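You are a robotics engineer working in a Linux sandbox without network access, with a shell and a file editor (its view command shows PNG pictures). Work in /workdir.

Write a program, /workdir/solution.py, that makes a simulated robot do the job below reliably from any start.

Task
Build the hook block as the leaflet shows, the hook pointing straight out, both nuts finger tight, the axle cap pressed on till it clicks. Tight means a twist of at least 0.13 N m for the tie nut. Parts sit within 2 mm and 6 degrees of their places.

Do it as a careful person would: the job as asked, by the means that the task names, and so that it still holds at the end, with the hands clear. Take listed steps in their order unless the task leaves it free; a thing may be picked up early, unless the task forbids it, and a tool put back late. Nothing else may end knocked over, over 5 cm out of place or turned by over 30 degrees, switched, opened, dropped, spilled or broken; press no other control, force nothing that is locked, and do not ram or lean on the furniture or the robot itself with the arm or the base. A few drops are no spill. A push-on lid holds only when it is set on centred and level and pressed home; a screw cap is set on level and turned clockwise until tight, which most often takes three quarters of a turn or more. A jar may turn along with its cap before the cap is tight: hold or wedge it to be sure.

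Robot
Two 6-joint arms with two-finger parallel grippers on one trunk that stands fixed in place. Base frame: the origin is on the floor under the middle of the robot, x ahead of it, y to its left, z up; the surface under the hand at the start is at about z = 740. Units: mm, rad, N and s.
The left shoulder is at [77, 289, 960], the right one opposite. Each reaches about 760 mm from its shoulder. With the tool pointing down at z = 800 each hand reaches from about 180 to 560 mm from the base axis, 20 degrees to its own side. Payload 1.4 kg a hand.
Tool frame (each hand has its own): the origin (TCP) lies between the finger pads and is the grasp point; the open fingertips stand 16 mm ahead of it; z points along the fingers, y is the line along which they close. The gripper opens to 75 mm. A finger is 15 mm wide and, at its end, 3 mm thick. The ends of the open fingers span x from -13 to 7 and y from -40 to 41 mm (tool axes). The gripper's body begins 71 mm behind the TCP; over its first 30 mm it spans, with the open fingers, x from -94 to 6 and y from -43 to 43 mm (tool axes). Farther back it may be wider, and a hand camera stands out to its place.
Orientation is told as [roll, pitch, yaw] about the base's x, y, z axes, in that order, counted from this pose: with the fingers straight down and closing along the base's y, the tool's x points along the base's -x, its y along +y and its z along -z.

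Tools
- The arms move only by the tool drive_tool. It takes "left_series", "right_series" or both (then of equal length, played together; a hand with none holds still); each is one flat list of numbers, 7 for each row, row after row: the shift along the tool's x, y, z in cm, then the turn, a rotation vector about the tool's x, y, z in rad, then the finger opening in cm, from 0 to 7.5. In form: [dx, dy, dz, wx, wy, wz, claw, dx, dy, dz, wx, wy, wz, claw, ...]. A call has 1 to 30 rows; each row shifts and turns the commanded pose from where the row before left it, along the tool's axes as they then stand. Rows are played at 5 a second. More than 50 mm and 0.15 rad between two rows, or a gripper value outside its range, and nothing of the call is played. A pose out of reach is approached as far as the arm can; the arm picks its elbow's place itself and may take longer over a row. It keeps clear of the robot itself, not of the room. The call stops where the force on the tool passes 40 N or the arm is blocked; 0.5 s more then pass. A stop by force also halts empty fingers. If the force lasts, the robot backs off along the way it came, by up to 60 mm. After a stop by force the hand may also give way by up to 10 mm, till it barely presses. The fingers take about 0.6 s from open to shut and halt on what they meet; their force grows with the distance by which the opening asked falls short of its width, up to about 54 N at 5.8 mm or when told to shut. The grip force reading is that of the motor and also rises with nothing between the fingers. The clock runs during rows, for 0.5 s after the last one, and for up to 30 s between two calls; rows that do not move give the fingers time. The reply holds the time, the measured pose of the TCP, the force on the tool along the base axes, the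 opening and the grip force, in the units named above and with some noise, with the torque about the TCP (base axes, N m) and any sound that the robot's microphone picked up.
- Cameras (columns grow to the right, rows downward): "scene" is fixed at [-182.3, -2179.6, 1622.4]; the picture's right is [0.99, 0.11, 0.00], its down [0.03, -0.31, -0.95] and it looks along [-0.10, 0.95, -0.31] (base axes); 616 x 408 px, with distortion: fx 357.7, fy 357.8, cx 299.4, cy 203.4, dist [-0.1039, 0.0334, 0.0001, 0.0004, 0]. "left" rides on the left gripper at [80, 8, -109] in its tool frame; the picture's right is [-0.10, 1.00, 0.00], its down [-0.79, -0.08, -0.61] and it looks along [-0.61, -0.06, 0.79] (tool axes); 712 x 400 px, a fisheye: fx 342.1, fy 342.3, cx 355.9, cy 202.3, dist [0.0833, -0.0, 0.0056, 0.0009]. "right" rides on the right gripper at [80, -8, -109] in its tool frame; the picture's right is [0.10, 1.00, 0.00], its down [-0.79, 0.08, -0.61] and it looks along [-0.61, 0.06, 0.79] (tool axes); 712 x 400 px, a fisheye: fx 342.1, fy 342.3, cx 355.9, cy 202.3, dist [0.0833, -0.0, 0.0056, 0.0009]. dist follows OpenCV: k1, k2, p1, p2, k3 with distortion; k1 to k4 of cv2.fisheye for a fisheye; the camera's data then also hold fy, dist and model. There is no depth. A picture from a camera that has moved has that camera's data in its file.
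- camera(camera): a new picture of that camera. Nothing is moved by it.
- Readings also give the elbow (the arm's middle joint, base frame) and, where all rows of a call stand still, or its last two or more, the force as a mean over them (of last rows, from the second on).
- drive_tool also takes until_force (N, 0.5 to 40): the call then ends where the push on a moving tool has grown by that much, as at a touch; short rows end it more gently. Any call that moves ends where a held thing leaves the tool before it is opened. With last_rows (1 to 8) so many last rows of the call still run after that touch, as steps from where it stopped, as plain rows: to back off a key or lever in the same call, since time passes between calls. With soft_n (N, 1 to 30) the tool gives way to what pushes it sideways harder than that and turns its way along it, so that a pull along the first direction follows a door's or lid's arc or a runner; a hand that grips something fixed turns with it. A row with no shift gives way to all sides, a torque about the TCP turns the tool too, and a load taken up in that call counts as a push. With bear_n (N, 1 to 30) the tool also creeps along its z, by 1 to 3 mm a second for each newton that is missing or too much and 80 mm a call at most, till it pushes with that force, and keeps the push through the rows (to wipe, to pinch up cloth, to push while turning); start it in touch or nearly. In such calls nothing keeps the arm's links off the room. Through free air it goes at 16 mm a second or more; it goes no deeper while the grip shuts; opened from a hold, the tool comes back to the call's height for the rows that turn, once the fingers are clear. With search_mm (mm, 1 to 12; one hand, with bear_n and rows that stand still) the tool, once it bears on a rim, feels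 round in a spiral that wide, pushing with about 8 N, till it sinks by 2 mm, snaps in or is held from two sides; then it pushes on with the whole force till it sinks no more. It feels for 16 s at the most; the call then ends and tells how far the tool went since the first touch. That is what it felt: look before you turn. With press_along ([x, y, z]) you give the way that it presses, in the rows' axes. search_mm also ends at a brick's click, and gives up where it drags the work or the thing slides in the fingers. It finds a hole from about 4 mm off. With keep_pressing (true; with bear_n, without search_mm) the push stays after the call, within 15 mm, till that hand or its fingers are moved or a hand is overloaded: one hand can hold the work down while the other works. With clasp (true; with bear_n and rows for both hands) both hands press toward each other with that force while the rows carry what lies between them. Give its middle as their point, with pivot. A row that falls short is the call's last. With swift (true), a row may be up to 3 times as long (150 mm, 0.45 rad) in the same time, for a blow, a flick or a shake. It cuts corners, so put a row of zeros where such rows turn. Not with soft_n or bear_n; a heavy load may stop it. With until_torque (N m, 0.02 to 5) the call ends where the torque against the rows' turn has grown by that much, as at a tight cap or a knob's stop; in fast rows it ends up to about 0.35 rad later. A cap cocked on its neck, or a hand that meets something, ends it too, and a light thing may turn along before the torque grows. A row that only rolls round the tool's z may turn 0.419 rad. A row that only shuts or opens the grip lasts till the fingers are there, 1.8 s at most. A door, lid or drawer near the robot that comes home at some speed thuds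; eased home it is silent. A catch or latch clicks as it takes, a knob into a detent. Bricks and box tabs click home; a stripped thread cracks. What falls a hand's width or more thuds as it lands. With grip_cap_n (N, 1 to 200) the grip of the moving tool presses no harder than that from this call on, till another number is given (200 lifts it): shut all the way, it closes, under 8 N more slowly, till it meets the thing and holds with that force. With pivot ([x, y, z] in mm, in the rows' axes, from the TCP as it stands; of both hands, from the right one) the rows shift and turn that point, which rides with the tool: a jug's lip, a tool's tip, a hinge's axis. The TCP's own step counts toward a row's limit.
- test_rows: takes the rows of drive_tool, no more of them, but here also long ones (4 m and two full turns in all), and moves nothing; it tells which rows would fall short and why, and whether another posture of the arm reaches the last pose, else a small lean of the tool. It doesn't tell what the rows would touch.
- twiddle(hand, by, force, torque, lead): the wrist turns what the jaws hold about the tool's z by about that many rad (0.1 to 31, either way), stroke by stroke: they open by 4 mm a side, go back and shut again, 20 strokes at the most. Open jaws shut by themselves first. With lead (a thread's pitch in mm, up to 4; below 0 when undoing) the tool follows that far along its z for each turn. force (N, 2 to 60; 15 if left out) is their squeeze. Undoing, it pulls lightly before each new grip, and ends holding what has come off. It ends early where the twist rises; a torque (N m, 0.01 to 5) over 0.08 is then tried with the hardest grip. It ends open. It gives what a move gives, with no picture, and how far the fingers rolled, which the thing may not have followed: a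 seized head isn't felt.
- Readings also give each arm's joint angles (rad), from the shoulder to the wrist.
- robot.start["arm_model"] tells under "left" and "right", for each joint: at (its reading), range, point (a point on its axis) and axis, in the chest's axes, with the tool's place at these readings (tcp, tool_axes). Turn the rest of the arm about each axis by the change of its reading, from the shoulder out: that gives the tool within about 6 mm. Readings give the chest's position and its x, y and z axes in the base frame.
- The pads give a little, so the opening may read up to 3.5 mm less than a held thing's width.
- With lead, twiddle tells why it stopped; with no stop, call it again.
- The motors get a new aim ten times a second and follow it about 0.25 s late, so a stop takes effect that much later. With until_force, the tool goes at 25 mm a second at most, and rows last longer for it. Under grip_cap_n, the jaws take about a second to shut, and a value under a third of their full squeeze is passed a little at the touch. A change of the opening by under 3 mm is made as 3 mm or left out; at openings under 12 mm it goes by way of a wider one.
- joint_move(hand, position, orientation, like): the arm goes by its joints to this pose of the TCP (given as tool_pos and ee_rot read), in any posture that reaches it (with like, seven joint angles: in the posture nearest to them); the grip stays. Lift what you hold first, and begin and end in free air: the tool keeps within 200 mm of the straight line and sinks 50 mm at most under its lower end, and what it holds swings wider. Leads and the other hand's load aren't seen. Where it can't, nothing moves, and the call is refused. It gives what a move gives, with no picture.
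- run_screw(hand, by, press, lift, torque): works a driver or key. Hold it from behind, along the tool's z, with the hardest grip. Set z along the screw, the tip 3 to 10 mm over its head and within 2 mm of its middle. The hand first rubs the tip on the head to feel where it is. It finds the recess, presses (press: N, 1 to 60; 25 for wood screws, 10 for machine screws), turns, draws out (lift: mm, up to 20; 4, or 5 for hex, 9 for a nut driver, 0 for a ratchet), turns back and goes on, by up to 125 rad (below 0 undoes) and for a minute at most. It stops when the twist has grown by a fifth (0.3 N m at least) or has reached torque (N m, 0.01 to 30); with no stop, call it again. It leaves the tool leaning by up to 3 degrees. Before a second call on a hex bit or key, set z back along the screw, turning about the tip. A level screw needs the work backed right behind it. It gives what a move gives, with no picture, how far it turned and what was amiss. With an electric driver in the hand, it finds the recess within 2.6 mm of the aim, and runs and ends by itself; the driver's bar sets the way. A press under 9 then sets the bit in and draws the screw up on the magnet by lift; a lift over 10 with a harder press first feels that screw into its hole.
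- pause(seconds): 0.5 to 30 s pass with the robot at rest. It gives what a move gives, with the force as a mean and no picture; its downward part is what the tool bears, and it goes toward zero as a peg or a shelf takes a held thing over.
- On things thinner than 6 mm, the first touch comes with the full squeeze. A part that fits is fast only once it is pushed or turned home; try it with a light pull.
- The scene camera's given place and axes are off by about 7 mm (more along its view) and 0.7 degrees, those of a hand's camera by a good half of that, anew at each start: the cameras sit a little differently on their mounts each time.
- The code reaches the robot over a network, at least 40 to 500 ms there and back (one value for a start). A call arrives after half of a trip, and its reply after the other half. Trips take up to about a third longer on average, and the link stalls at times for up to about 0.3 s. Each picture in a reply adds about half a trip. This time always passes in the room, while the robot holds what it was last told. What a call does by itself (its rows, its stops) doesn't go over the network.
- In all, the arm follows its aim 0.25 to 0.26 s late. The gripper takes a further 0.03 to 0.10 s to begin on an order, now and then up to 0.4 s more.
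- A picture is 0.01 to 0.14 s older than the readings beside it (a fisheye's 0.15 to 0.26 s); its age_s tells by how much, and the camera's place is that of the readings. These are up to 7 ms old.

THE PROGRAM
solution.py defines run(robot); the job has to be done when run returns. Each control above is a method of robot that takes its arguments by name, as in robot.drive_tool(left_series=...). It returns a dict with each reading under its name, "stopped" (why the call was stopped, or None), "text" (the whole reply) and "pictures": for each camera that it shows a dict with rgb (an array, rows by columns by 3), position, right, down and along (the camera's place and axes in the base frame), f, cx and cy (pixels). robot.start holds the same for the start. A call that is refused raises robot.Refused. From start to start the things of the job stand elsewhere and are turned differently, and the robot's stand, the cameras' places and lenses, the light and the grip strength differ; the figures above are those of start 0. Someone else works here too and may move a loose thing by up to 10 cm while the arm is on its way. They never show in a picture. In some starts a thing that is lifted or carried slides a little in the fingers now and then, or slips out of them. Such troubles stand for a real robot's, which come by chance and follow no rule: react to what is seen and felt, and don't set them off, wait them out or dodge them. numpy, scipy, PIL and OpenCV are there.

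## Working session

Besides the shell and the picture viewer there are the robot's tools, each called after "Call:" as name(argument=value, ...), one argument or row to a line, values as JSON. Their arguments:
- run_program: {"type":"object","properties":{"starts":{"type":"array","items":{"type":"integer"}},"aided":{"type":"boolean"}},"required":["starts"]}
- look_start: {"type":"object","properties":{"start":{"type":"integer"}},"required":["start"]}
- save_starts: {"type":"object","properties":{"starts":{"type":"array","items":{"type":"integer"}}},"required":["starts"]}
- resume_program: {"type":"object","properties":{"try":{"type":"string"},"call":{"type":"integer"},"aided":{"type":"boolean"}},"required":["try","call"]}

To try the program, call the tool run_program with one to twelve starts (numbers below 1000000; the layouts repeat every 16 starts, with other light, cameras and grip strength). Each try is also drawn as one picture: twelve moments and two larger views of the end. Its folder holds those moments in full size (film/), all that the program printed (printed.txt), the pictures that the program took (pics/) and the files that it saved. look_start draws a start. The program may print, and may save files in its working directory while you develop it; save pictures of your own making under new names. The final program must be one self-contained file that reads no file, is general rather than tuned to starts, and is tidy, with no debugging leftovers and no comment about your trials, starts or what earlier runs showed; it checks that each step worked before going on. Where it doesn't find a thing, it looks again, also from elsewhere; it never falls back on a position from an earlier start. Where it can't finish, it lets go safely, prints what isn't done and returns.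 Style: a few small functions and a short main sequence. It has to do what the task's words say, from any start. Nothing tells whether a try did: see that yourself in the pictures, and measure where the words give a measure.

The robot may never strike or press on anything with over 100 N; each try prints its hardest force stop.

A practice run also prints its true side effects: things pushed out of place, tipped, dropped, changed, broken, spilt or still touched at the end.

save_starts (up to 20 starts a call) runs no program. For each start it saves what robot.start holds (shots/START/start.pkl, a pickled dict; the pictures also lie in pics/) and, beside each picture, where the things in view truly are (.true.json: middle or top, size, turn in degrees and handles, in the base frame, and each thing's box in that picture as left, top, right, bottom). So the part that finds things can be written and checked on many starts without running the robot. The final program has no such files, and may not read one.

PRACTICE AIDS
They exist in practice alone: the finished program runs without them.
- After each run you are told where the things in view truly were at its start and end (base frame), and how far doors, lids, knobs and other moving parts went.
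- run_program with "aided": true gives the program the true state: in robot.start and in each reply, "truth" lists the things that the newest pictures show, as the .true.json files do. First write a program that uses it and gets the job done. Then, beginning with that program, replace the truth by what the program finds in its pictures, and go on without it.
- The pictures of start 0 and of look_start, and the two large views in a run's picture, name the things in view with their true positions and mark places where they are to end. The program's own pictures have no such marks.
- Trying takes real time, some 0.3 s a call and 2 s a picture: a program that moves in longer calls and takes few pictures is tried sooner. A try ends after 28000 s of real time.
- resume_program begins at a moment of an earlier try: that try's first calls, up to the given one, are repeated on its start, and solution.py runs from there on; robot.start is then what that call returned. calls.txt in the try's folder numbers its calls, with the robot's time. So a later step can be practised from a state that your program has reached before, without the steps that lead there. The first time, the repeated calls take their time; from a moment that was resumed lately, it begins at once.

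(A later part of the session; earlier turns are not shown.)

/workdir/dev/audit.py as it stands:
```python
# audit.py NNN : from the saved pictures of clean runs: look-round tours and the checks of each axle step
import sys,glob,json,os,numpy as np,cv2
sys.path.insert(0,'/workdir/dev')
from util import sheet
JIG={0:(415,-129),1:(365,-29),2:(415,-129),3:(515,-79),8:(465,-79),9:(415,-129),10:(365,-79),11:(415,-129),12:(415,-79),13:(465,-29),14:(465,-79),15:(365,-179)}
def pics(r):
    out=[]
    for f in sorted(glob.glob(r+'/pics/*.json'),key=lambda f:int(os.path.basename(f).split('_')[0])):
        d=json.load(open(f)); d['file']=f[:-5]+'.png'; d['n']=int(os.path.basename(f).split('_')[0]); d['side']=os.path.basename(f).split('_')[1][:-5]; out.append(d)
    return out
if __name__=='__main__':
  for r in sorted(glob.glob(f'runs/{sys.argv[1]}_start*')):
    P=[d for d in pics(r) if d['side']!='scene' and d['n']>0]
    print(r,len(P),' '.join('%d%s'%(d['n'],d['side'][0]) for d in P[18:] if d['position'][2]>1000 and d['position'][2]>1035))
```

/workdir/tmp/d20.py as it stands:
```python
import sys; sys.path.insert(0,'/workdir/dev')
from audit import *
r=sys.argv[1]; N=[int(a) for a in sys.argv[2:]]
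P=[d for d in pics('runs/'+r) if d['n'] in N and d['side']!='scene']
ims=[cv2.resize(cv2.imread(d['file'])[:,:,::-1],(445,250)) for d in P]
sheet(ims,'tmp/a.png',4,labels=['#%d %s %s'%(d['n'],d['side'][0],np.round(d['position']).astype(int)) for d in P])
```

Call:
run_program(
  starts=[300,301,302,303,304,305,306,307,308,309,310,311],
)

```text
start 300: the program ran to its end; ended at 1712 s after 776 calls; force stops 0; side effects: none; picture: runs/072_start300/film.png
truly, at the start (base frame, mm): sheave washer middle [557.0, 95.0, 741.0], turned 170.0 degrees; sheave bush middle [289.0, -121.0, 748.0], turned -60.0 degrees; rope sheave middle [334.0, 153.0, 748.0], turned -140.0 degrees; sheave washer middle [485.0, -47.0, 746.0], turned -134.0 degrees; sheave bush middle [238.0, 293.0, 748.0], turned 102.0 degrees; rope sheave middle [342.0, 306.0, 748.0], turned -71.0 degrees; sheave washer middle [348.0, 55.0, 741.0], turned 166.0 degrees; spacer tube middle [262.0, -334.0, 761.0], turned -162.0 degrees; spacer tube middle [510.0, -104.0, 761.0], turned -149.0 degrees; crosshead with hook middle [402.0, -380.0, 764.0], turned -7.0 degrees; drilled cheek middle [559.0, -399.0, 760.0], turned -101.0 degrees; tie nut middle [263.0, -466.0, 746.0], turned -9.0 degrees; tie nut middle [279.0, -208.0, 746.0], turned 30.0 degrees; axle cap middle [616.0, -248.0, 746.0], turned -73.0 degrees; hook rest middle [400.0, -340.0, 748.0], turned -90.0 degrees; studded cheek middle [415.0, -79.0, 786.0], turned -90.0 degrees
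truly, at the end (base frame, mm): rope sheave middle [415.0, -54.0, 767.0], turned 34.0 degrees; rope sheave middle [415.0, -54.0, 786.0], turned 122.0 degrees; spacer tube middle [415.0, -1.0, 777.0], turned -177.0 degrees; spacer tube middle [415.0, -108.0, 777.0], turned 15.0 degrees; crosshead with hook middle [413.0, -187.0, 777.0], turned -90.0 degrees; drilled cheek middle [415.0, -78.0, 802.0], turned -90.0 degrees; tie nut middle [414.0, -1.0, 812.0], turned -105.0 degrees; tie nut middle [415.0, -109.0, 812.0], turned 15.0 degrees; axle cap middle [415.0, -55.0, 813.0], turned 1.0 degrees; hook rest middle [402.0, -340.0, 748.0], turned -88.0 degrees; cheek rest middle [559.0, -399.0, 748.0], turned -101.0 degrees; long washer rest middle [505.0, 189.0, 748.0], turned -87.0 degrees
The hook block is built.

start 301: the program ran to its end; ended at 1667 s after 766 calls; force stops 0; side effects: none; picture: runs/072_start301/film.png
truly, at the start (base frame, mm): sheave washer middle [553.0, 406.0, 741.0], turned 179.0 degrees; sheave bush middle [498.0, 373.0, 748.0], turned -154.0 degrees; rope sheave middle [393.0, 155.0, 748.0], turned -91.0 degrees; sheave washer middle [368.0, 158.0, 757.0], turned -130.0 degrees; sheave bush middle [419.0, 390.0, 748.0], turned 128.0 degrees; rope sheave middle [322.0, 333.0, 748.0], turned 57.0 degrees; sheave washer middle [584.0, -154.0, 741.0], turned 121.0 degrees; spacer tube middle [565.0, 53.0, 761.0], turned 105.0 degrees; spacer tube middle [358.0, 14.0, 761.0], turned 157.0 degrees; crosshead with hook middle [412.0, -426.0, 759.0], turned 98.0 degrees; drilled cheek middle [590.0, -336.0, 760.0], turned -74.0 degrees; tie nut middle [335.0, -465.0, 746.0], turned -70.0 degrees; tie nut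 middle [294.0, -47.0, 746.0], turned -77.0 degrees; axle cap middle [310.0, -152.0, 746.0], turned 104.0 degrees; studded cheek middle [465.0, -29.0, 786.0], turned -90.0 degrees; hook rest middle [450.0, -290.0, 748.0], turned -90.0 degrees
truly, at the end (base frame, mm): rope sheave middle [465.0, -5.0, 767.0], turned -134.0 degrees; rope sheave middle [465.0, -5.0, 786.0], turned -137.0 degrees; spacer tube middle [465.0, 49.0, 777.0], turned 60.0 degrees; spacer tube middle [465.0, -59.0, 777.0], turned 159.0 degrees; crosshead with hook middle [463.0, -138.0, 777.0], turned -90.0 degrees; drilled cheek middle [465.0, -29.0, 802.0], turned -91.0 degrees; tie nut middle [465.0, -59.0, 812.0], turned 72.0 degrees; tie nut middle [465.0, 49.0, 812.0], turned 13.0 degrees; axle cap middle [465.0, -5.0, 813.0], turned 134.0 degrees; hook rest middle [450.0, -290.0, 748.0], turned -90.0 degrees; cheek rest middle [587.0, -337.0, 748.0], turned -74.0 degrees
The hook block is built.

start 302: the program ran to its end; ended at 1826 s after 839 calls; force stops 0; side effects: none; picture: runs/072_start302/film.png
truly, at the start (base frame, mm): sheave washer middle [365.0, 242.0, 757.0], turned 72.0 degrees; sheave bush middle [636.0, 106.0, 748.0], turned 165.0 degrees; rope sheave middle [598.0, -117.0, 748.0], turned -85.0 degrees; sheave washer middle [635.0, -23.0, 741.0], turned -88.0 degrees; sheave bush middle [363.0, -42.0, 748.0], turned 155.0 degrees; rope sheave middle [371.0, 257.0, 748.0], turned -60.0 degrees; sheave washer middle [452.0, 233.0, 741.0], turned -173.0 degrees; spacer tube middle [305.0, -377.0, 761.0], turned -120.0 degrees; spacer tube middle [289.0, -181.0, 761.0], turned 97.0 degrees; crosshead with hook middle [402.0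, -256.0, 759.0], turned 166.0 degrees; drilled cheek middle [590.0, -310.0, 760.0], turned -95.0 degrees; tie nut middle [417.0, -430.0, 746.0], turned -41.0 degrees; tie nut middle [319.0, -89.0, 746.0], turned -112.0 degrees; axle cap middle [367.0, -129.0, 746.0], turned 100.0 degrees; studded cheek middle [465.0, -79.0, 786.0], turned -90.0 degrees; long washer rest middle [550.0, 190.0, 748.0], turned -90.0 degrees
truly, at the end (base frame, mm): rope sheave middle [465.0, -55.0, 786.0], turned -73.0 degrees; rope sheave middle [465.0, -55.0, 767.0], turned -50.0 degrees; spacer tube middle [465.0, -109.0, 777.0], turned -149.0 degrees; crosshead with hook middle [463.0, -188.0, 777.0], turned -90.0 degrees; drilled cheek middle [465.0, -79.0, 802.0], turned -90.0 degrees; tie nut middle [465.0, -109.0, 812.0], turned 133.0 degrees; tie nut middle [465.0, -1.0, 812.0], turned -169.0 degrees; axle cap middle [465.0, -55.0, 813.0], turned -82.0 degrees; hook rest middle [450.0, -340.0, 748.0], turned -90.0 degrees
The hook block is built.

start 303: the program ran to its end; ended at 1305 s after 622 calls; force stops 0; side effects: none; picture: runs/072_start303/film.png
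truly, at the start (base frame, mm): sheave washer middle [354.0, 241.0, 741.0], turned 121.0 degrees; sheave bush middle [489.0, -262.0, 748.0], turned 100.0 degrees; rope sheave middle [302.0, 7.0, 748.0], turned -68.0 degrees; sheave washer middle [503.0, -190.0, 741.0], turned 16.0 degrees; sheave bush middle [190.0, 78.0, 748.0], turned -47.0 degrees; rope sheave middle [593.0, 112.0, 748.0], turned -158.0 degrees; sheave washer middle [409.0, 165.0, 745.0], turned 8.0 degrees; spacer tube middle [460.0, -346.0, 761.0], turned -95.0 degrees; spacer tube middle [230.0, -141.0, 761.0], turned 13.0 degrees; crosshead with hook middle [287.0, -581.0, 759.0], turned -150.0 degrees; drilled cheek middle [430.0, -519.0, 760.0], turned -89.0 degrees; tie nut middle [214.0, -227.0, 746.0], turned 64.0 degrees; tie nut middle [410.0, -388.0, 746.0], turned -162.0 degrees; axle cap middle [218.0, -354.0, 746.0], turned 73.0 degrees; studded cheek middle [365.0, -179.0, 786.0], turned -90.0 degrees; long washer rest middle [437.0, 54.0, 748.0], turned -95.0 degrees
truly, at the end (base frame, mm): rope sheave middle [365.0, -155.0, 767.0], turned 48.0 degrees; rope sheave middle [365.0, -155.0, 786.0], turned 157.0 degrees; spacer tube middle [365.0, -100.0, 777.0], turned 73.0 degrees; crosshead with hook middle [364.0, -288.0, 777.0], turned -90.0 degrees; drilled cheek middle [365.0, -179.0, 802.0], turned -90.0 degrees; tie nut middle [365.0, -101.0, 812.0], turned 74.0 degrees; tie nut middle [365.0, -209.0, 812.0], turned 75.0 degrees; axle cap middle [365.0, -155.0, 813.0], turned -33.0 degrees; hook rest middle [350.0, -440.0, 748.0], turned -90.0 degrees; cheek rest middle [430.0, -519.0, 748.0], turned -89.0 degrees; studded cheek middle [365.0, -179.0, 786.0], turned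 -90.0 degrees
The hook block is built.

start 304: the program ran to its end; ended at 1536 s after 753 calls; force stops 0; side effects: none; picture: runs/072_start304/film.png
truly, at the start (base frame, mm): sheave washer middle [367.0, 284.0, 741.0], turned -46.0 degrees; sheave bush middle [322.0, 18.0, 748.0], turned -3.0 degrees; rope sheave middle [382.0, 99.0, 748.0], turned -84.0 degrees; sheave washer middle [284.0, 250.0, 757.0], turned -105.0 degrees; sheave bush middle [534.0, 301.0, 748.0], turned 163.0 degrees; rope sheave middle [266.0, 238.0, 748.0], turned 80.0 degrees; sheave washer middle [428.0, 65.0, 750.0], turned -133.0 degrees; spacer tube middle [233.0, 24.0, 761.0], turned -116.0 degrees; spacer tube middle [325.0, -241.0, 761.0], turned -165.0 degrees; crosshead with hook middle [547.0, -262.0, 759.0], turned -85.0 degrees; drilled cheek middle [531.0, -440.0, 760.0], turned -64.0 degrees; tie nut middle [289.0, -305.0, 746.0], turned 132.0 degrees; tie nut middle [356.0, -558.0, 746.0], turned -174.0 degrees; axle cap middle [319.0, -137.0, 746.0], turned -132.0 degrees; studded cheek middle [415.0, -129.0, 786.0], turned -90.0 degrees; long washer rest middle [500.0, 140.0, 748.0], turned -90.0 degrees
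truly, at the end (base frame, mm): sheave washer middle [415.0, -105.0, 795.0], turned -150.0 degrees; rope sheave middle [415.0, -105.0, 767.0], turned -129.0 degrees; rope sheave middle [415.0, -105.0, 786.0], turned -159.0 degrees; spacer tube middle [414.0, -51.0, 777.0], turned -132.0 degrees; spacer tube middle [415.0, -159.0, 777.0], turned -147.0 degrees; crosshead with hook middle [414.0, -238.0, 777.0], turned -90.0 degrees; drilled cheek middle [415.0, -129.0, 802.0], turned -90.0 degrees; tie nut middle [415.0, -51.0, 812.0], turned 14.0 degrees; tie nut middle [415.0, -159.0, 812.0], turned 75.0 degrees; axle cap middle [415.0, -105.0, 813.0], turned -117.0 degrees; hook rest middle [400.0, -390.0, 748.0], turned -90.0 degrees; cheek rest middle [531.0, -440.0, 748.0], turned -64.0 degrees
The hook block is built.

start 305: the program ran to its end; ended at 2365 s after 948 calls; force stops 1, the hardest at 40 N; side effects: none; picture: runs/072_start305/film.png
truly, at the start (base frame, mm): sheave washer middle [255.0, 136.0, 741.0], turned -10.0 degrees; sheave bush middle [194.0, 50.0, 748.0], turned -8.0 degrees; rope sheave middle [553.0, 241.0, 748.0], turned 135.0 degrees; sheave washer middle [518.0, 375.0, 741.0], turned 115.0 degrees; sheave bush middle [499.0, 91.0, 748.0], turned -110.0 degrees; rope sheave middle [318.0, 276.0, 748.0], turned -62.0 degrees; sheave washer middle [420.0, 139.0, 753.0], turned 96.0 degrees; spacer tube middle [363.0, -197.0, 761.0], turned -89.0 degrees; spacer tube middle [471.0, 13.0, 761.0], turned 59.0 degrees; crosshead with hook middle [272.0, -302.0, 777.0], turned -66.0 degrees; drilled cheek middle [459.0, -293.0, 760.0], turned -109.0 degrees; tie nut middle [190.0, -401.0, 746.0],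 turned 155.0 degrees; tie nut middle [254.0, 82.0, 746.0], turned 3.0 degrees; axle cap middle [445.0, -130.0, 746.0], turned -114.0 degrees; studded cheek middle [365.0, -29.0, 786.0], turned -90.0 degrees; long washer rest middle [428.0, 239.0, 748.0], turned -84.0 degrees
truly, at the end (base frame, mm): sheave bush middle [365.0, -5.0, 786.0], turned -36.0 degrees; rope sheave middle [365.0, -5.0, 786.0], turned 107.0 degrees; rope sheave middle [365.0, -5.0, 767.0], turned 104.0 degrees; sheave washer middle [400.0, 159.0, 745.0], turned 114.0 degrees; spacer tube middle [363.0, -197.0, 761.0], turned -89.0 degrees; spacer tube middle [471.0, 13.0, 761.0], turned 59.0 degrees; crosshead with hook middle [272.0, -302.0, 777.0], turned -66.0 degrees; drilled cheek middle [459.0, -293.0, 760.0], turned -109.0 degrees; tie nut middle [190.0, -401.0, 746.0], turned 155.0 degrees; tie nut middle [254.0, 82.0, 746.0], turned 3.0 degrees; axle cap middle [445.0, -130.0, 746.0], turned -114.0 degrees; hook rest middle [261.0, -273.0, 748.0], turned -66.0 degrees; long washer rest middle [430.0, 239.0, 748.0], turned -83.0 degrees
Stopped: the washer could not be put in its place. Not done: washer, spacer, spacer, crosshead, drilled cheek, nut, nut, axle cap, hook straight out

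start 306: the program ran to its end; ended at 1452 s after 704 calls; force stops 0; side effects: none; picture: runs/072_start306/film.png
truly, at the start (base frame, mm): sheave washer middle [397.0, 289.0, 741.0], turned -97.0 degrees; sheave bush middle [247.0, 158.0, 748.0], turned 153.0 degrees; rope sheave middle [294.0, 43.0, 748.0], turned -47.0 degrees; sheave washer middle [609.0, 194.0, 741.0], turned 177.0 degrees; sheave bush middle [333.0, -154.0, 748.0], turned 177.0 degrees; rope sheave middle [338.0, 249.0, 748.0], turned 159.0 degrees; sheave washer middle [547.0, -22.0, 741.0], turned -25.0 degrees; spacer tube middle [281.0, -105.0, 761.0], turned 40.0 degrees; spacer tube middle [318.0, -57.0, 761.0], turned 155.0 degrees; crosshead with hook middle [544.0, -175.0, 759.0], turned -50.0 degrees; drilled cheek middle [546.0, -446.0, 760.0], turned -71.0 degrees; tie nut middle [248.0, -345.0, 746.0], turned -163.0 degrees; tie nut middle [290.0, -287.0, 746.0], turned -96.0 degrees; axle cap middle [316.0, -213.0, 746.0], turned -38.0 degrees; studded cheek middle [415.0, -129.0, 786.0], turned -90.0 degrees; long washer rest middle [568.0, 98.0, 748.0], turned -88.0 degrees
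truly, at the end (base frame, mm): rope sheave middle [415.0, -105.0, 767.0], turned 108.0 degrees; sheave washer middle [415.0, -105.0, 795.0], turned 132.0 degrees; rope sheave middle [415.0, -105.0, 786.0], turned -54.0 degrees; spacer tube middle [415.0, -51.0, 777.0], turned 69.0 degrees; spacer tube middle [415.0, -159.0, 777.0], turned -179.0 degrees; crosshead with hook middle [413.0, -238.0, 777.0], turned -90.0 degrees; drilled cheek middle [415.0, -129.0, 802.0], turned -90.0 degrees; tie nut middle [415.0, -51.0, 812.0], turned 75.0 degrees; tie nut middle [415.0, -159.0, 812.0], turned 135.0 degrees; axle cap middle [415.0, -105.0, 813.0], turned -22.0 degrees; hook rest middle [400.0, -390.0, 748.0], turned -90.0 degrees; cheek rest middle [546.0, -446.0, 748.0], turned -71.0 degrees; studded cheek middle [415.0, -129.0, 786.0], turned -90.0 degrees
The hook block is built.

start 307: the program ran to its end; ended at 1659 s after 898 calls; force stops 0; side effects: none; picture: runs/072_start307/film.png
truly, at the start (base frame, mm): sheave washer middle [375.0, 250.0, 741.0], turned 113.0 degrees; sheave bush middle [413.0, -143.0, 748.0], turned 0.0 degrees; rope sheave middle [444.0, 117.0, 748.0], turned 72.0 degrees; sheave washer middle [432.0, 229.0, 741.0], turned 125.0 degrees; sheave bush middle [402.0, -24.0, 748.0], turned -58.0 degrees; rope sheave middle [470.0, 366.0, 748.0], turned -122.0 degrees; sheave washer middle [499.0, 129.0, 750.0], turned -2.0 degrees; spacer tube middle [624.0, -149.0, 761.0], turned -52.0 degrees; spacer tube middle [690.0, -96.0, 761.0], turned -98.0 degrees; crosshead with hook middle [398.0, -485.0, 759.0], turned 82.0 degrees; drilled cheek middle [634.0, -401.0, 760.0], turned -105.0 degrees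; tie nut middle [597.0, -228.0, 746.0], turned -108.0 degrees; tie nut middle [418.0, -207.0, 746.0], turned 70.0 degrees; axle cap middle [415.0, -354.0, 746.0], turned -51.0 degrees; studded cheek middle [515.0, -79.0, 786.0], turned -90.0 degrees; hook rest middle [500.0, -340.0, 748.0], turned -90.0 degrees
truly, at the end (base frame, mm): rope sheave middle [515.0, -55.0, 767.0], turned 48.0 degrees; rope sheave middle [515.0, -55.0, 786.0], turned -132.0 degrees; spacer tube middle [515.0, -109.0, 777.0], turned 21.0 degrees; spacer tube middle [516.0, -1.0, 777.0], turned -36.0 degrees; crosshead with hook middle [514.0, -187.0, 777.0], turned -90.0 degrees; drilled cheek middle [516.0, -78.0, 802.0], turned -90.0 degrees; tie nut middle [515.0, -1.0, 812.0], turned -109.0 degrees; tie nut middle [515.0, -109.0, 812.0], turned 74.0 degrees; axle cap middle [515.0, -55.0, 813.0], turned -51.0 degrees; hook rest middle [500.0, -340.0, 748.0], turned -90.0 degrees
The hook block is built.

start 308: the program ran to its end; ended at 2663 s after 1049 calls; force stops 0; side effects: none; picture: runs/072_start308/film.png
truly, at the start (base frame, mm): sheave washer middle [336.0, 276.0, 741.0], turned -133.0 degrees; sheave bush middle [400.0, 235.0, 748.0], turned -17.0 degrees; rope sheave middle [446.0, 127.0, 748.0], turned -102.0 degrees; sheave washer middle [401.0, 294.0, 741.0], turned -146.0 degrees; sheave bush middle [571.0, -135.0, 748.0], turned -153.0 degrees; rope sheave middle [646.0, 216.0, 748.0], turned 18.0 degrees; sheave washer middle [306.0, 99.0, 741.0], turned 22.0 degrees; spacer tube middle [653.0, 3.0, 761.0], turned -16.0 degrees; spacer tube middle [366.0, -356.0, 761.0], turned 133.0 degrees; crosshead with hook middle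 [360.0, -215.0, 761.0], turned 79.0 degrees; drilled cheek middle [551.0, -408.0, 760.0], turned -93.0 degrees; tie nut middle [356.0, -61.0, 746.0], turned -29.0 degrees; tie nut middle [310.0, -227.0, 746.0], turned 80.0 degrees; hook rest middle [450.0, -340.0, 748.0], turned -90.0 degrees; cheek rest middle [551.0, -408.0, 748.0], turned -93.0 degrees; long washer rest middle [550.0, 190.0, 748.0], turned -90.0 degrees
truly, at the end (base frame, mm): sheave washer middle [465.0, -55.0, 795.0], turned -103.0 degrees; rope sheave middle [465.0, -55.0, 767.0], turned -129.0 degrees; rope sheave middle [465.0, -55.0, 786.0], turned 14.0 degrees; spacer tube middle [465.0, -1.0, 777.0], turned 1.0 degrees; spacer tube middle [465.0, -109.0, 777.0], turned 58.0 degrees; drilled cheek middle [551.0, -408.0, 760.0], turned -93.0 degrees; tie nut middle [356.0, -61.0, 746.0], turned -29.0 degrees; tie nut middle [310.0, -227.0, 746.0], turned 80.0 degrees; hook rest middle [450.0, -340.0, 748.0], turned -90.0 degrees; cheek rest middle [551.0, -408.0, 748.0], turned -93.0 degrees
Stopped: the crosshead could not be put in its place. Not done: crosshead, drilled cheek, nut, nut, axle cap, hook straight out

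start 309: the program ran to its end; ended at 1771 s after 720 calls; force stops 0; side effects: none; picture: runs/072_start309/film.png
truly, at the start (base frame, mm): sheave washer middle [502.0, -5.0, 741.0], turned -93.0 degrees; sheave bush middle [261.0, 136.0, 748.0], turned -123.0 degrees; rope sheave middle [391.0, 163.0, 748.0], turned 165.0 degrees; sheave washer middle [259.0, 138.0, 757.0], turned 98.0 degrees; sheave bush middle [295.0, 17.0, 748.0], turned 39.0 degrees; rope sheave middle [337.0, 365.0, 748.0], turned -4.0 degrees; sheave washer middle [566.0, 407.0, 741.0], turned 142.0 degrees; spacer tube middle [340.0, 79.0, 761.0], turned -168.0 degrees; spacer tube middle [284.0, -85.0, 761.0], turned 56.0 degrees; crosshead with hook middle [547.0, -137.0, 760.0], turned 12.0 degrees; drilled cheek middle [519.0, -336.0, 760.0], turned -105.0 degrees; tie nut middle [585.0, -38.0, 746.0], turned -99.0 degrees; tie nut middle [463.0, -210.0, 746.0], turned -15.0 degrees; axle cap middle [239.0, -140.0, 746.0], turned 82.0 degrees; studded cheek middle [415.0, -29.0, 786.0], turned -90.0 degrees; hook rest middle [400.0, -290.0, 748.0], turned -90.0 degrees
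truly, at the end (base frame, mm): rope sheave middle [415.0, -5.0, 786.0], turned 136.0 degrees; rope sheave middle [415.0, -5.0, 767.0], turned 162.0 degrees; spacer tube middle [415.0, -59.0, 777.0], turned 42.0 degrees; crosshead with hook middle [414.0, -138.0, 777.0], turned -90.0 degrees; drilled cheek middle [415.0, -29.0, 802.0], turned -90.0 degrees; tie nut middle [415.0, 49.0, 812.0], turned -105.0 degrees; tie nut middle [415.0, -59.0, 812.0], turned 134.0 degrees; axle cap middle [415.0, -5.0, 813.0], turned -82.0 degrees; hook rest middle [400.0, -290.0, 748.0], turned -90.0 degrees; long washer rest middle [499.0, 294.0, 748.0], turned -97.0 degrees; cheek rest middle [519.0, -336.0, 748.0], turned -105.0 degrees
The hook block is built.

start 310: the program ran to its end; ended at 1489 s after 703 calls; force stops 0; side effects: none; picture: runs/072_start310/film.png
truly, at the start (base frame, mm): sheave washer middle [354.0, 355.0, 741.0], turned -52.0 degrees; sheave bush middle [481.0, 2.0, 748.0], turned -167.0 degrees; rope sheave middle [219.0, 190.0, 748.0], turned 85.0 degrees; sheave washer middle [445.0, 22.0, 741.0], turned -22.0 degrees; sheave bush middle [554.0, 96.0, 748.0], turned 113.0 degrees; rope sheave middle [332.0, 253.0, 748.0], turned -88.0 degrees; sheave washer middle [293.0, 100.0, 741.0], turned -78.0 degrees; spacer tube middle [308.0, 176.0, 761.0], turned -110.0 degrees; spacer tube middle [321.0, -257.0, 761.0], turned -145.0 degrees; crosshead with hook middle [488.0, -104.0, 759.0], turned 130.0 degrees; drilled cheek middle [465.0, -381.0, 760.0], turned -105.0 degrees; tie nut middle [467.0, -209.0, 746.0], turned 55.0 degrees; tie nut middle [269.0, -114.0, 746.0], turned 6.0 degrees; axle cap middle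 [221.0, -263.0, 746.0], turned 93.0 degrees; studded cheek middle [365.0, -79.0, 786.0], turned -90.0 degrees; hook rest middle [350.0, -340.0, 748.0], turned -90.0 degrees
truly, at the end (base frame, mm): sheave washer middle [364.0, -56.0, 795.0], turned 39.0 degrees; rope sheave middle [365.0, -56.0, 786.0], turned 169.0 degrees; rope sheave middle [365.0, -55.0, 767.0], turned 31.0 degrees; spacer tube middle [364.0, -1.0, 777.0], turned -20.0 degrees; spacer tube middle [365.0, -109.0, 777.0], turned -10.0 degrees; crosshead with hook middle [363.0, -188.0, 777.0], turned -90.0 degrees; drilled cheek middle [364.0, -79.0, 802.0], turned -90.0 degrees; tie nut middle [365.0, -109.0, 812.0], turned -106.0 degrees; tie nut middle [364.0, -1.0, 812.0], turned -46.0 degrees; axle cap middle [365.0, -55.0, 813.0], turned -11.0 degrees; hook rest middle [350.0, -340.0, 748.0], turned -90.0 degrees; cheek rest middle [465.0, -381.0, 748.0], turned -105.0 degrees; long washer rest middle [450.0, 190.0, 748.0], turned -90.0 degrees
The hook block is built.

start 311: the program ran to its end; ended at 1391 s after 674 calls; force stops 0; side effects: none; picture: runs/072_start311/film.png
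truly, at the start (base frame, mm): sheave washer middle [610.0, 240.0, 741.0], turned 12.0 degrees; sheave bush middle [574.0, 162.0, 748.0], turned -151.0 degrees; rope sheave middle [384.0, 186.0, 748.0], turned 56.0 degrees; sheave washer middle [326.0, 56.0, 741.0], turned 15.0 degrees; sheave bush middle [294.0, -84.0, 748.0], turned 121.0 degrees; rope sheave middle [468.0, 416.0, 748.0], turned -97.0 degrees; sheave washer middle [547.0, 310.0, 745.0], turned 35.0 degrees; spacer tube middle [273.0, 48.0, 761.0], turned -95.0 degrees; spacer tube middle [252.0, -319.0, 761.0], turned -81.0 degrees; crosshead with hook middle [332.0, -301.0, 759.0], turned 101.0 degrees; drilled cheek middle [527.0, -358.0, 760.0], turned -103.0 degrees; tie nut middle [483.0, -78.0, 746.0], turned -19.0 degrees; tie nut middle [540.0, -76.0, 746.0], turned 73.0 degrees; axle cap middle [245.0, -167.0, 746.0], turned 74.0 degrees; studded cheek middle [415.0, -29.0, 786.0], turned -90.0 degrees; long washer rest middle [498.0, 244.0, 748.0], turned -97.0 degrees
truly, at the end (base frame, mm): rope sheave middle [415.0, -5.0, 767.0], turned -3.0 degrees; rope sheave middle [415.0, -5.0, 786.0], turned 54.0 degrees; spacer tube middle [415.0, -59.0, 777.0], turned -116.0 degrees; crosshead with hook middle [414.0, -138.0, 777.0], turned -90.0 degrees; drilled cheek middle [415.0, -29.0, 802.0], turned -90.0 degrees; tie nut middle [415.0, 49.0, 812.0], turned 14.0 degrees; tie nut middle [415.0, -59.0, 812.0], turned 74.0 degrees; axle cap middle [415.0, -5.0, 813.0], turned -45.0 degrees; hook rest middle [400.0, -290.0, 748.0], turned -90.0 degrees; cheek rest middle [527.0, -358.0, 748.0], turned -103.0 degrees; long washer rest middle [498.0, 244.0, 748.0], turned -97.0 degrees
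The hook block is built.
```

```bash
cd /workdir; python3 dev/audit.py 072; ls runs/072_start305/pics | grep png | tr '\n' ' ' | sed 's/.png//g;s/_left/l/g;s/_right/r/g'; echo; ls runs/072_start308/pics | grep png | sort -n | tr '\n' ' ' | sed 's/.png//g;s/_left/l/g;s/_right/r/g'
```

```text
runs/072_start300 204 283l 286l 288l 294l 482r 484r 486r 493r 575r 577r 579r 585r
runs/072_start301 187 459r 461r 463r 465r 467r 469r
runs/072_start302 196 
runs/072_start303 156 
runs/072_start304 205 96r 98r 100r 107r 345r 347r 350r 356r 376r 378r 381r 387r 504r 506r 508r 514r
runs/072_start305 410 67l 69l 71l 79l 287l 289l 291l 293l 297l 300l 302l 304l 310l 312l 315l 317l 321l 323l 326r 328r 330r 337r 392r 394r 396r 402r 406l 408l 410l 416l 471l 473l 475l 479l 481l 484r 486r 488r 494r 549r 551r 553r 559r 562l 564l 566l 568l 572l 626l 628l 630l 632l 636l 640r 642r 644r 650r 703r 706r 708r 714r 717l 719l 721l 723l 727l 781l 783l 785l 789l 791l 794r 796r 798r 804r 857r 859r 862r 868r 871l 873l 875l 881l 934l 936l 938l 944l 947r 949r 951r 958r
runs/072_start306 171 
runs/072_start307 208 
runs/072_start308 423 121r 123r 125r 132r 285l 287l 289l 291l 296l 475r 478r 480r 486r 488r 490r 492r 498r 501r 503r 505r 511r 514l 516l 518l 520l 524l 578l 581l 583l 589l 592r 594r 596r 602r 656r 658r 660r 666r 669l 671l 673l 676l 680l 733l 735l 737l 743l 747r 749r 751r 757r 810r 812r 814r 820r 823l 826l 828l 834l 887l 889l 891l 893l 897l 900r 902r 904r 911r 964r 966r 968r 974r 977l 979l 981l 987l 1040l 1042l 1044l 1046l 1050l 1053r 1056r 1058r 1064r
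runs/072_start309 183 95r 97r 99r 106r 437r 439r 441r 447r
runs/072_start310 169 
runs/072_start311 170 456r 458r 460r 464r 466r
000l 000r 000_scene 004r 006r 009r 012r 014r 017r 020r 023r 026r 030l 033l 035l 038l 040l 043l 046l 049l 052l 055l 057l 067l 069l 071l 074l 076l 079l 082l 084l 092l 095l 1000r 1002r 1005r 1007r 1009r 101l 107l 110l 116l 119l 121l 129l 132l 138l 143l 148l 152l 157l 160l 162l 169l 174l 179l 182l 186l 191l 194l 196l 201l 204l 210l 213l 219l 223r 225r 231r 234r 239r 243r 248r 252l 254l 259l 262l 267l 273l 276l 279l 285l 287l 289l 291l 293l 295l 297l 300l 302l 304l 306l 308l 310l 312l 315l 317l 319l 321l 323l 326r 328r 330r 333r 335r 337r 339r 341r 343r 345r 347r 349r 353l 355l 357l 359l 361l 363l 365l 367l 370l 372l 374l 376l 379r 381r 383r 385r 388r 390r 392r 394r 396r 398r 400r 402r 406l 408l 410l 412l 414l 416l 418l 420l 422l 424l 427l 429l 432r 434r 436r 438r 440r 442r 444r 447r 449r 451r 453r 455r 458l 460l 462l 464l 466l 468l 471l 473l 475l 477l 479l 481l 484r 486r 488r 490r 492r 494r 497r 499r 501r 503r 505r 507r 510l 512l 514l 516l 518l 520l 523l 525l 527l 529l 531l 533l 536r 538r 540r 542r 544r 546r 549r 551r 553r 555r 557r 559r 562l 564l 566l 568l 570l 572l 574l 576l 579l 581l 583l 585l 588r 590r 592r 594r 596r 598r 600r 602r 604r 606r 609r 611r 614l 616l 618l 620l 622l 624l 626l 628l 630l 632l 634l 636l 640r 642r 644r 646r 648r 650r 652r 654r 656r 658r 660r 662r 665l 667l 669l 671l 674l 676l 678l 680l 682l 684l 686l 688l 691r 693r 695r 697r 699r 701r 703r 706r 708r 710r 712r 714r 717l 719l 721l 723l 725l 727l 729l 731l 733l 735l 737l 739l 742r 745r 747r 749r 751r 753r 755r 757r 759r 761r 763r 765r 768l 770l 772l 774l 776l 778l 781l 783l 785l 787l 789l 791l 794r 796r 798r 800r 802r 804r 806r 808r 810r 812r 814r 816r 819l 822l 824l 826l 828l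 830l 832l 834l 836l 838l 840l 842l 845r 847r 849r 851r 853r 855r 857r 859r 862r 864r 866r 868r 871l 873l 875l 877l 879l 881l 883l 885l 887l 889l 891l 893l 896r 898r 900r 902r 904r 906r 909r 911r 913r 915r 917r 919r 922l 924l 926l 928l 930l 932l 934l 936l 938l 940l 942l 944l 947r 949r 951r 953r 956r 958r 960r 962r 964r 966r 968r 970r 973l 975l 977l 979l 981l 983l 985l 987l 989l 991l 993l 995l 998r 
000l 000r 000_scene 004r 006r 009r 012r 014r 017r 020r 023r 026r 030l 033l 035l 038l 040l 043l 046l 049l 052l 056r 059r 069r 072r 078r 084r 088r 094r 096r 099r 108r 114r 116r 118r 121r 123r 125r 127r 130r 132r 136l 138l 147l 150l 155l 158l 164l 167l 169l 175l 179l 184l 189l 195l 198l 205l 207l 209l 217l 220l 225l 229l 234l 238r 240r 247r 250r 256r 259r 264r 268l 270l 274l 278l 281l 283l 285l 287l 289l 291l 294l 296l 298l 300l 308l 311l 316l 321l 325l 330l 332l 334l 340l 344l 347l 350l 355l 359r 361r 368r 371r 375r 379r 385r 388r 390r 394r 403r 405r 411r 414r 419r 424r 429r 432r 438r 440r 442r 446r 456r 458r 464r 469r 471r 473r 475r 478r 480r 482r 484r 486r 488r 490r 492r 494r 496r 498r 501r 503r 505r 507r 509r 511r 514l 516l 518l 520l 522l 524l 527l 529l 531l 533l 535l 537l 540r 542r 544r 546r 548r 550r 553r 555r 557r 559r 561r 563r 566l 568l 570l 572l 574l 576l 578l 581l 583l 585l 587l 589l 592r 594r 596r 598r 600r 602r 604r 606r 608r 611r 613r 615r 618l 620l 622l 624l 626l 628l 630l 632l 634l 636l 638l 640l 644r 646r 648r 650r 652r 654r 656r 658r 660r 662r 664r 666r 669l 671l 673l 676l 678l 680l 682l 684l 686l 688l 690l 692l 695r 697r 699r 701r 703r 705r 708r 710r 712r 714r 716r 718r 721l 723l 725l 727l 729l 731l 733l 735l 737l 739l 741l 743l 747r 749r 751r 753r 755r 757r 759r 761r 763r 765r 767r 769r 772l 774l 776l 778l 780l 782l 785l 787l 789l 791l 793l 795l 798r 800r 802r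 804r 806r 808r 810r 812r 814r 816r 818r 820r 823l 826l 828l 830l 832l 834l 836l 838l 840l 842l 844l 846l 849r 851r 853r 855r 857r 859r 861r 863r 866r 868r 870r 872r 875l 877l 879l 881l 883l 885l 887l 889l 891l 893l 895l 897l 900r 902r 904r 906r 908r 911r 913r 915r 917r 919r 921r 923r 926l 928l 930l 932l 934l 936l 938l 940l 942l 944l 946l 948l 951r 953r 956r 958r 960r 962r 964r 966r 968r 970r 972r 974r 977l 979l 981l 983l 985l 987l 989l 991l 993l 995l 997l 999l 1002r 1005r 1007r 1009r 1011r 1013r 1015r 1017r 1019r 1021r 1023r 1025r 1028l 1030l 1032l 1034l 1036l 1038l 1040l 1042l 1044l 1046l 1048l 1050l 1053r 1056r 1058r 1060r 1062r 1064r 1066r 1068r 1070r 1072r 1074r 1076r 1079l 1081l 1083l 1085l 1087l 1089l 1091l 1093l 1095l 1097l 1099l 1101l 1104r 1106r 1108r 1111r 1113r 1115r 
```

View /workdir/runs/072_start305/film.png

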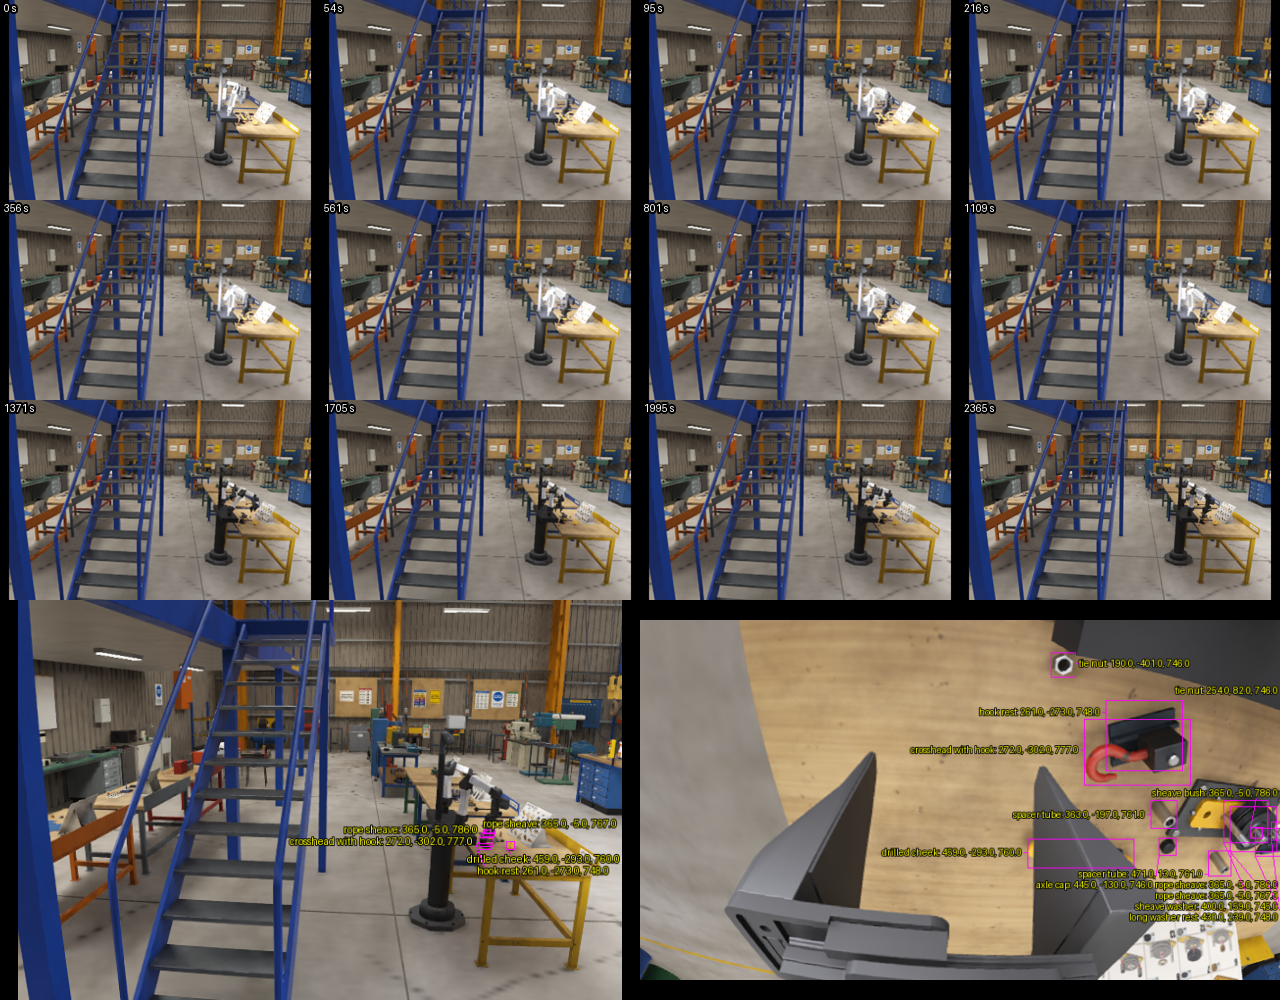

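View /workdir/runs/072_start308/film.png

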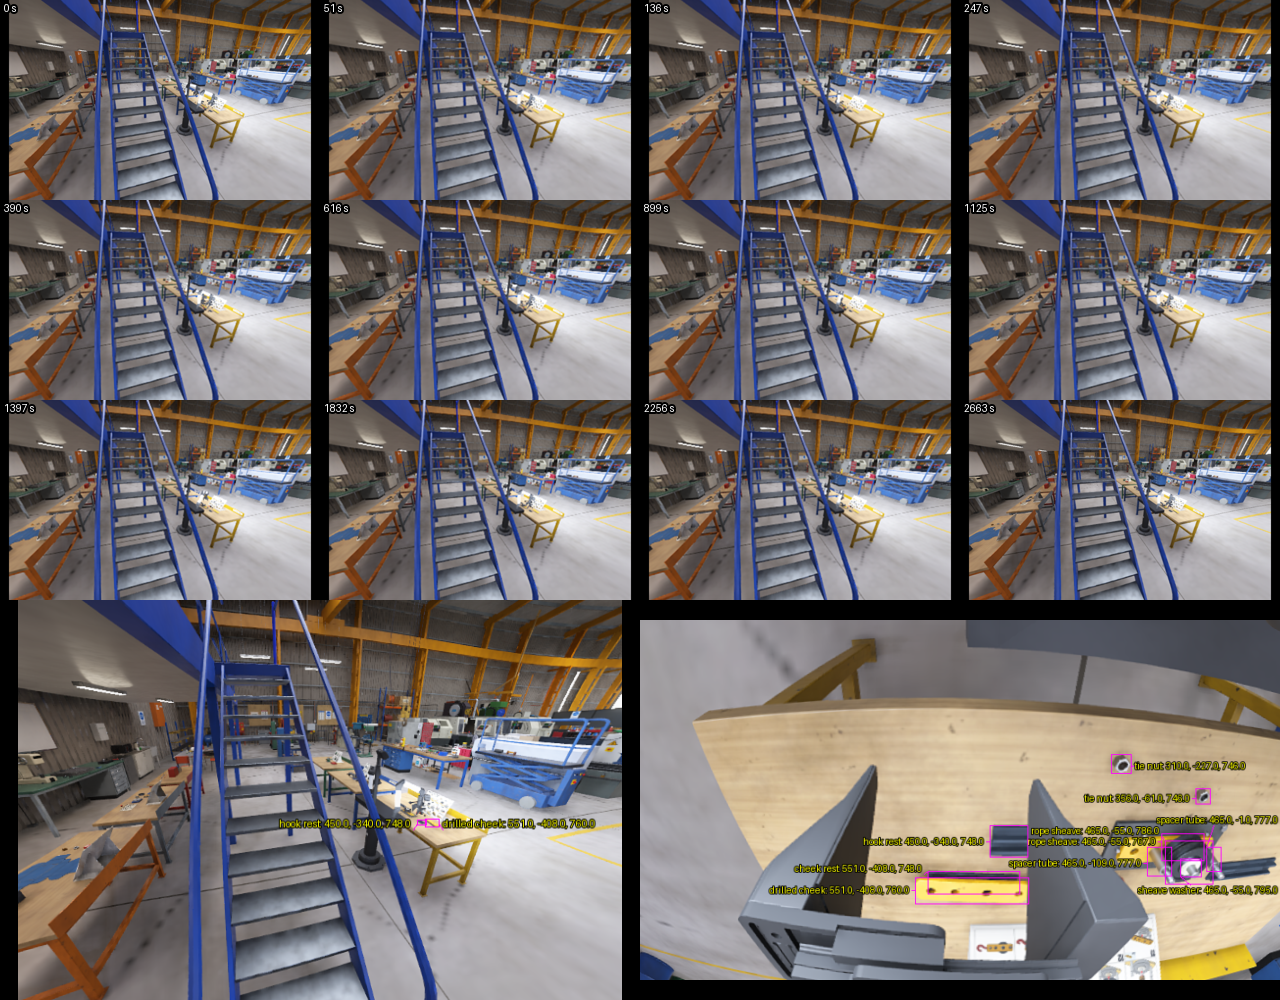

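Call:
save_starts(
  starts=[305,308],
)

```text
shots/305: start.pkl, pics/000_scene.true.json, pics/000_right.true.json, pics/000_left.true.json
shots/308: start.pkl, pics/000_scene.true.json, pics/000_right.true.json, pics/000_left.true.json
```

```bash
cd /workdir && python3 tmp/d20.py 072_start305 55 57 67 69 71 74 76 79 82 84 92 287 289 291 293 295 297 304 306 308; cp tmp/a.png tmp/b.png; python3 tmp/d20.py 072_start308 438 440 442 446 456 458 464 469 471 473 475 478 480 482 484 486 488 490 492 494; sed -n 44,60p runs/072_start305/calls.txt
```

```text
44 135.7 s drive_tool
45 138.1 s drive_tool
46 139.7 s drive_tool
47 142.8 s drive_tool
48 144.8 s drive_tool
49 149.3 s drive_tool
50 149.7 s camera
51 154.1 s drive_tool
52 154.3 s camera
53 157.0 s drive_tool
54 157.3 s camera
55 160.2 s drive_tool
56 160.5 s camera
57 164.6 s drive_tool
58 164.8 s camera
59 167.4 s drive_tool
60 167.8 s camera
```

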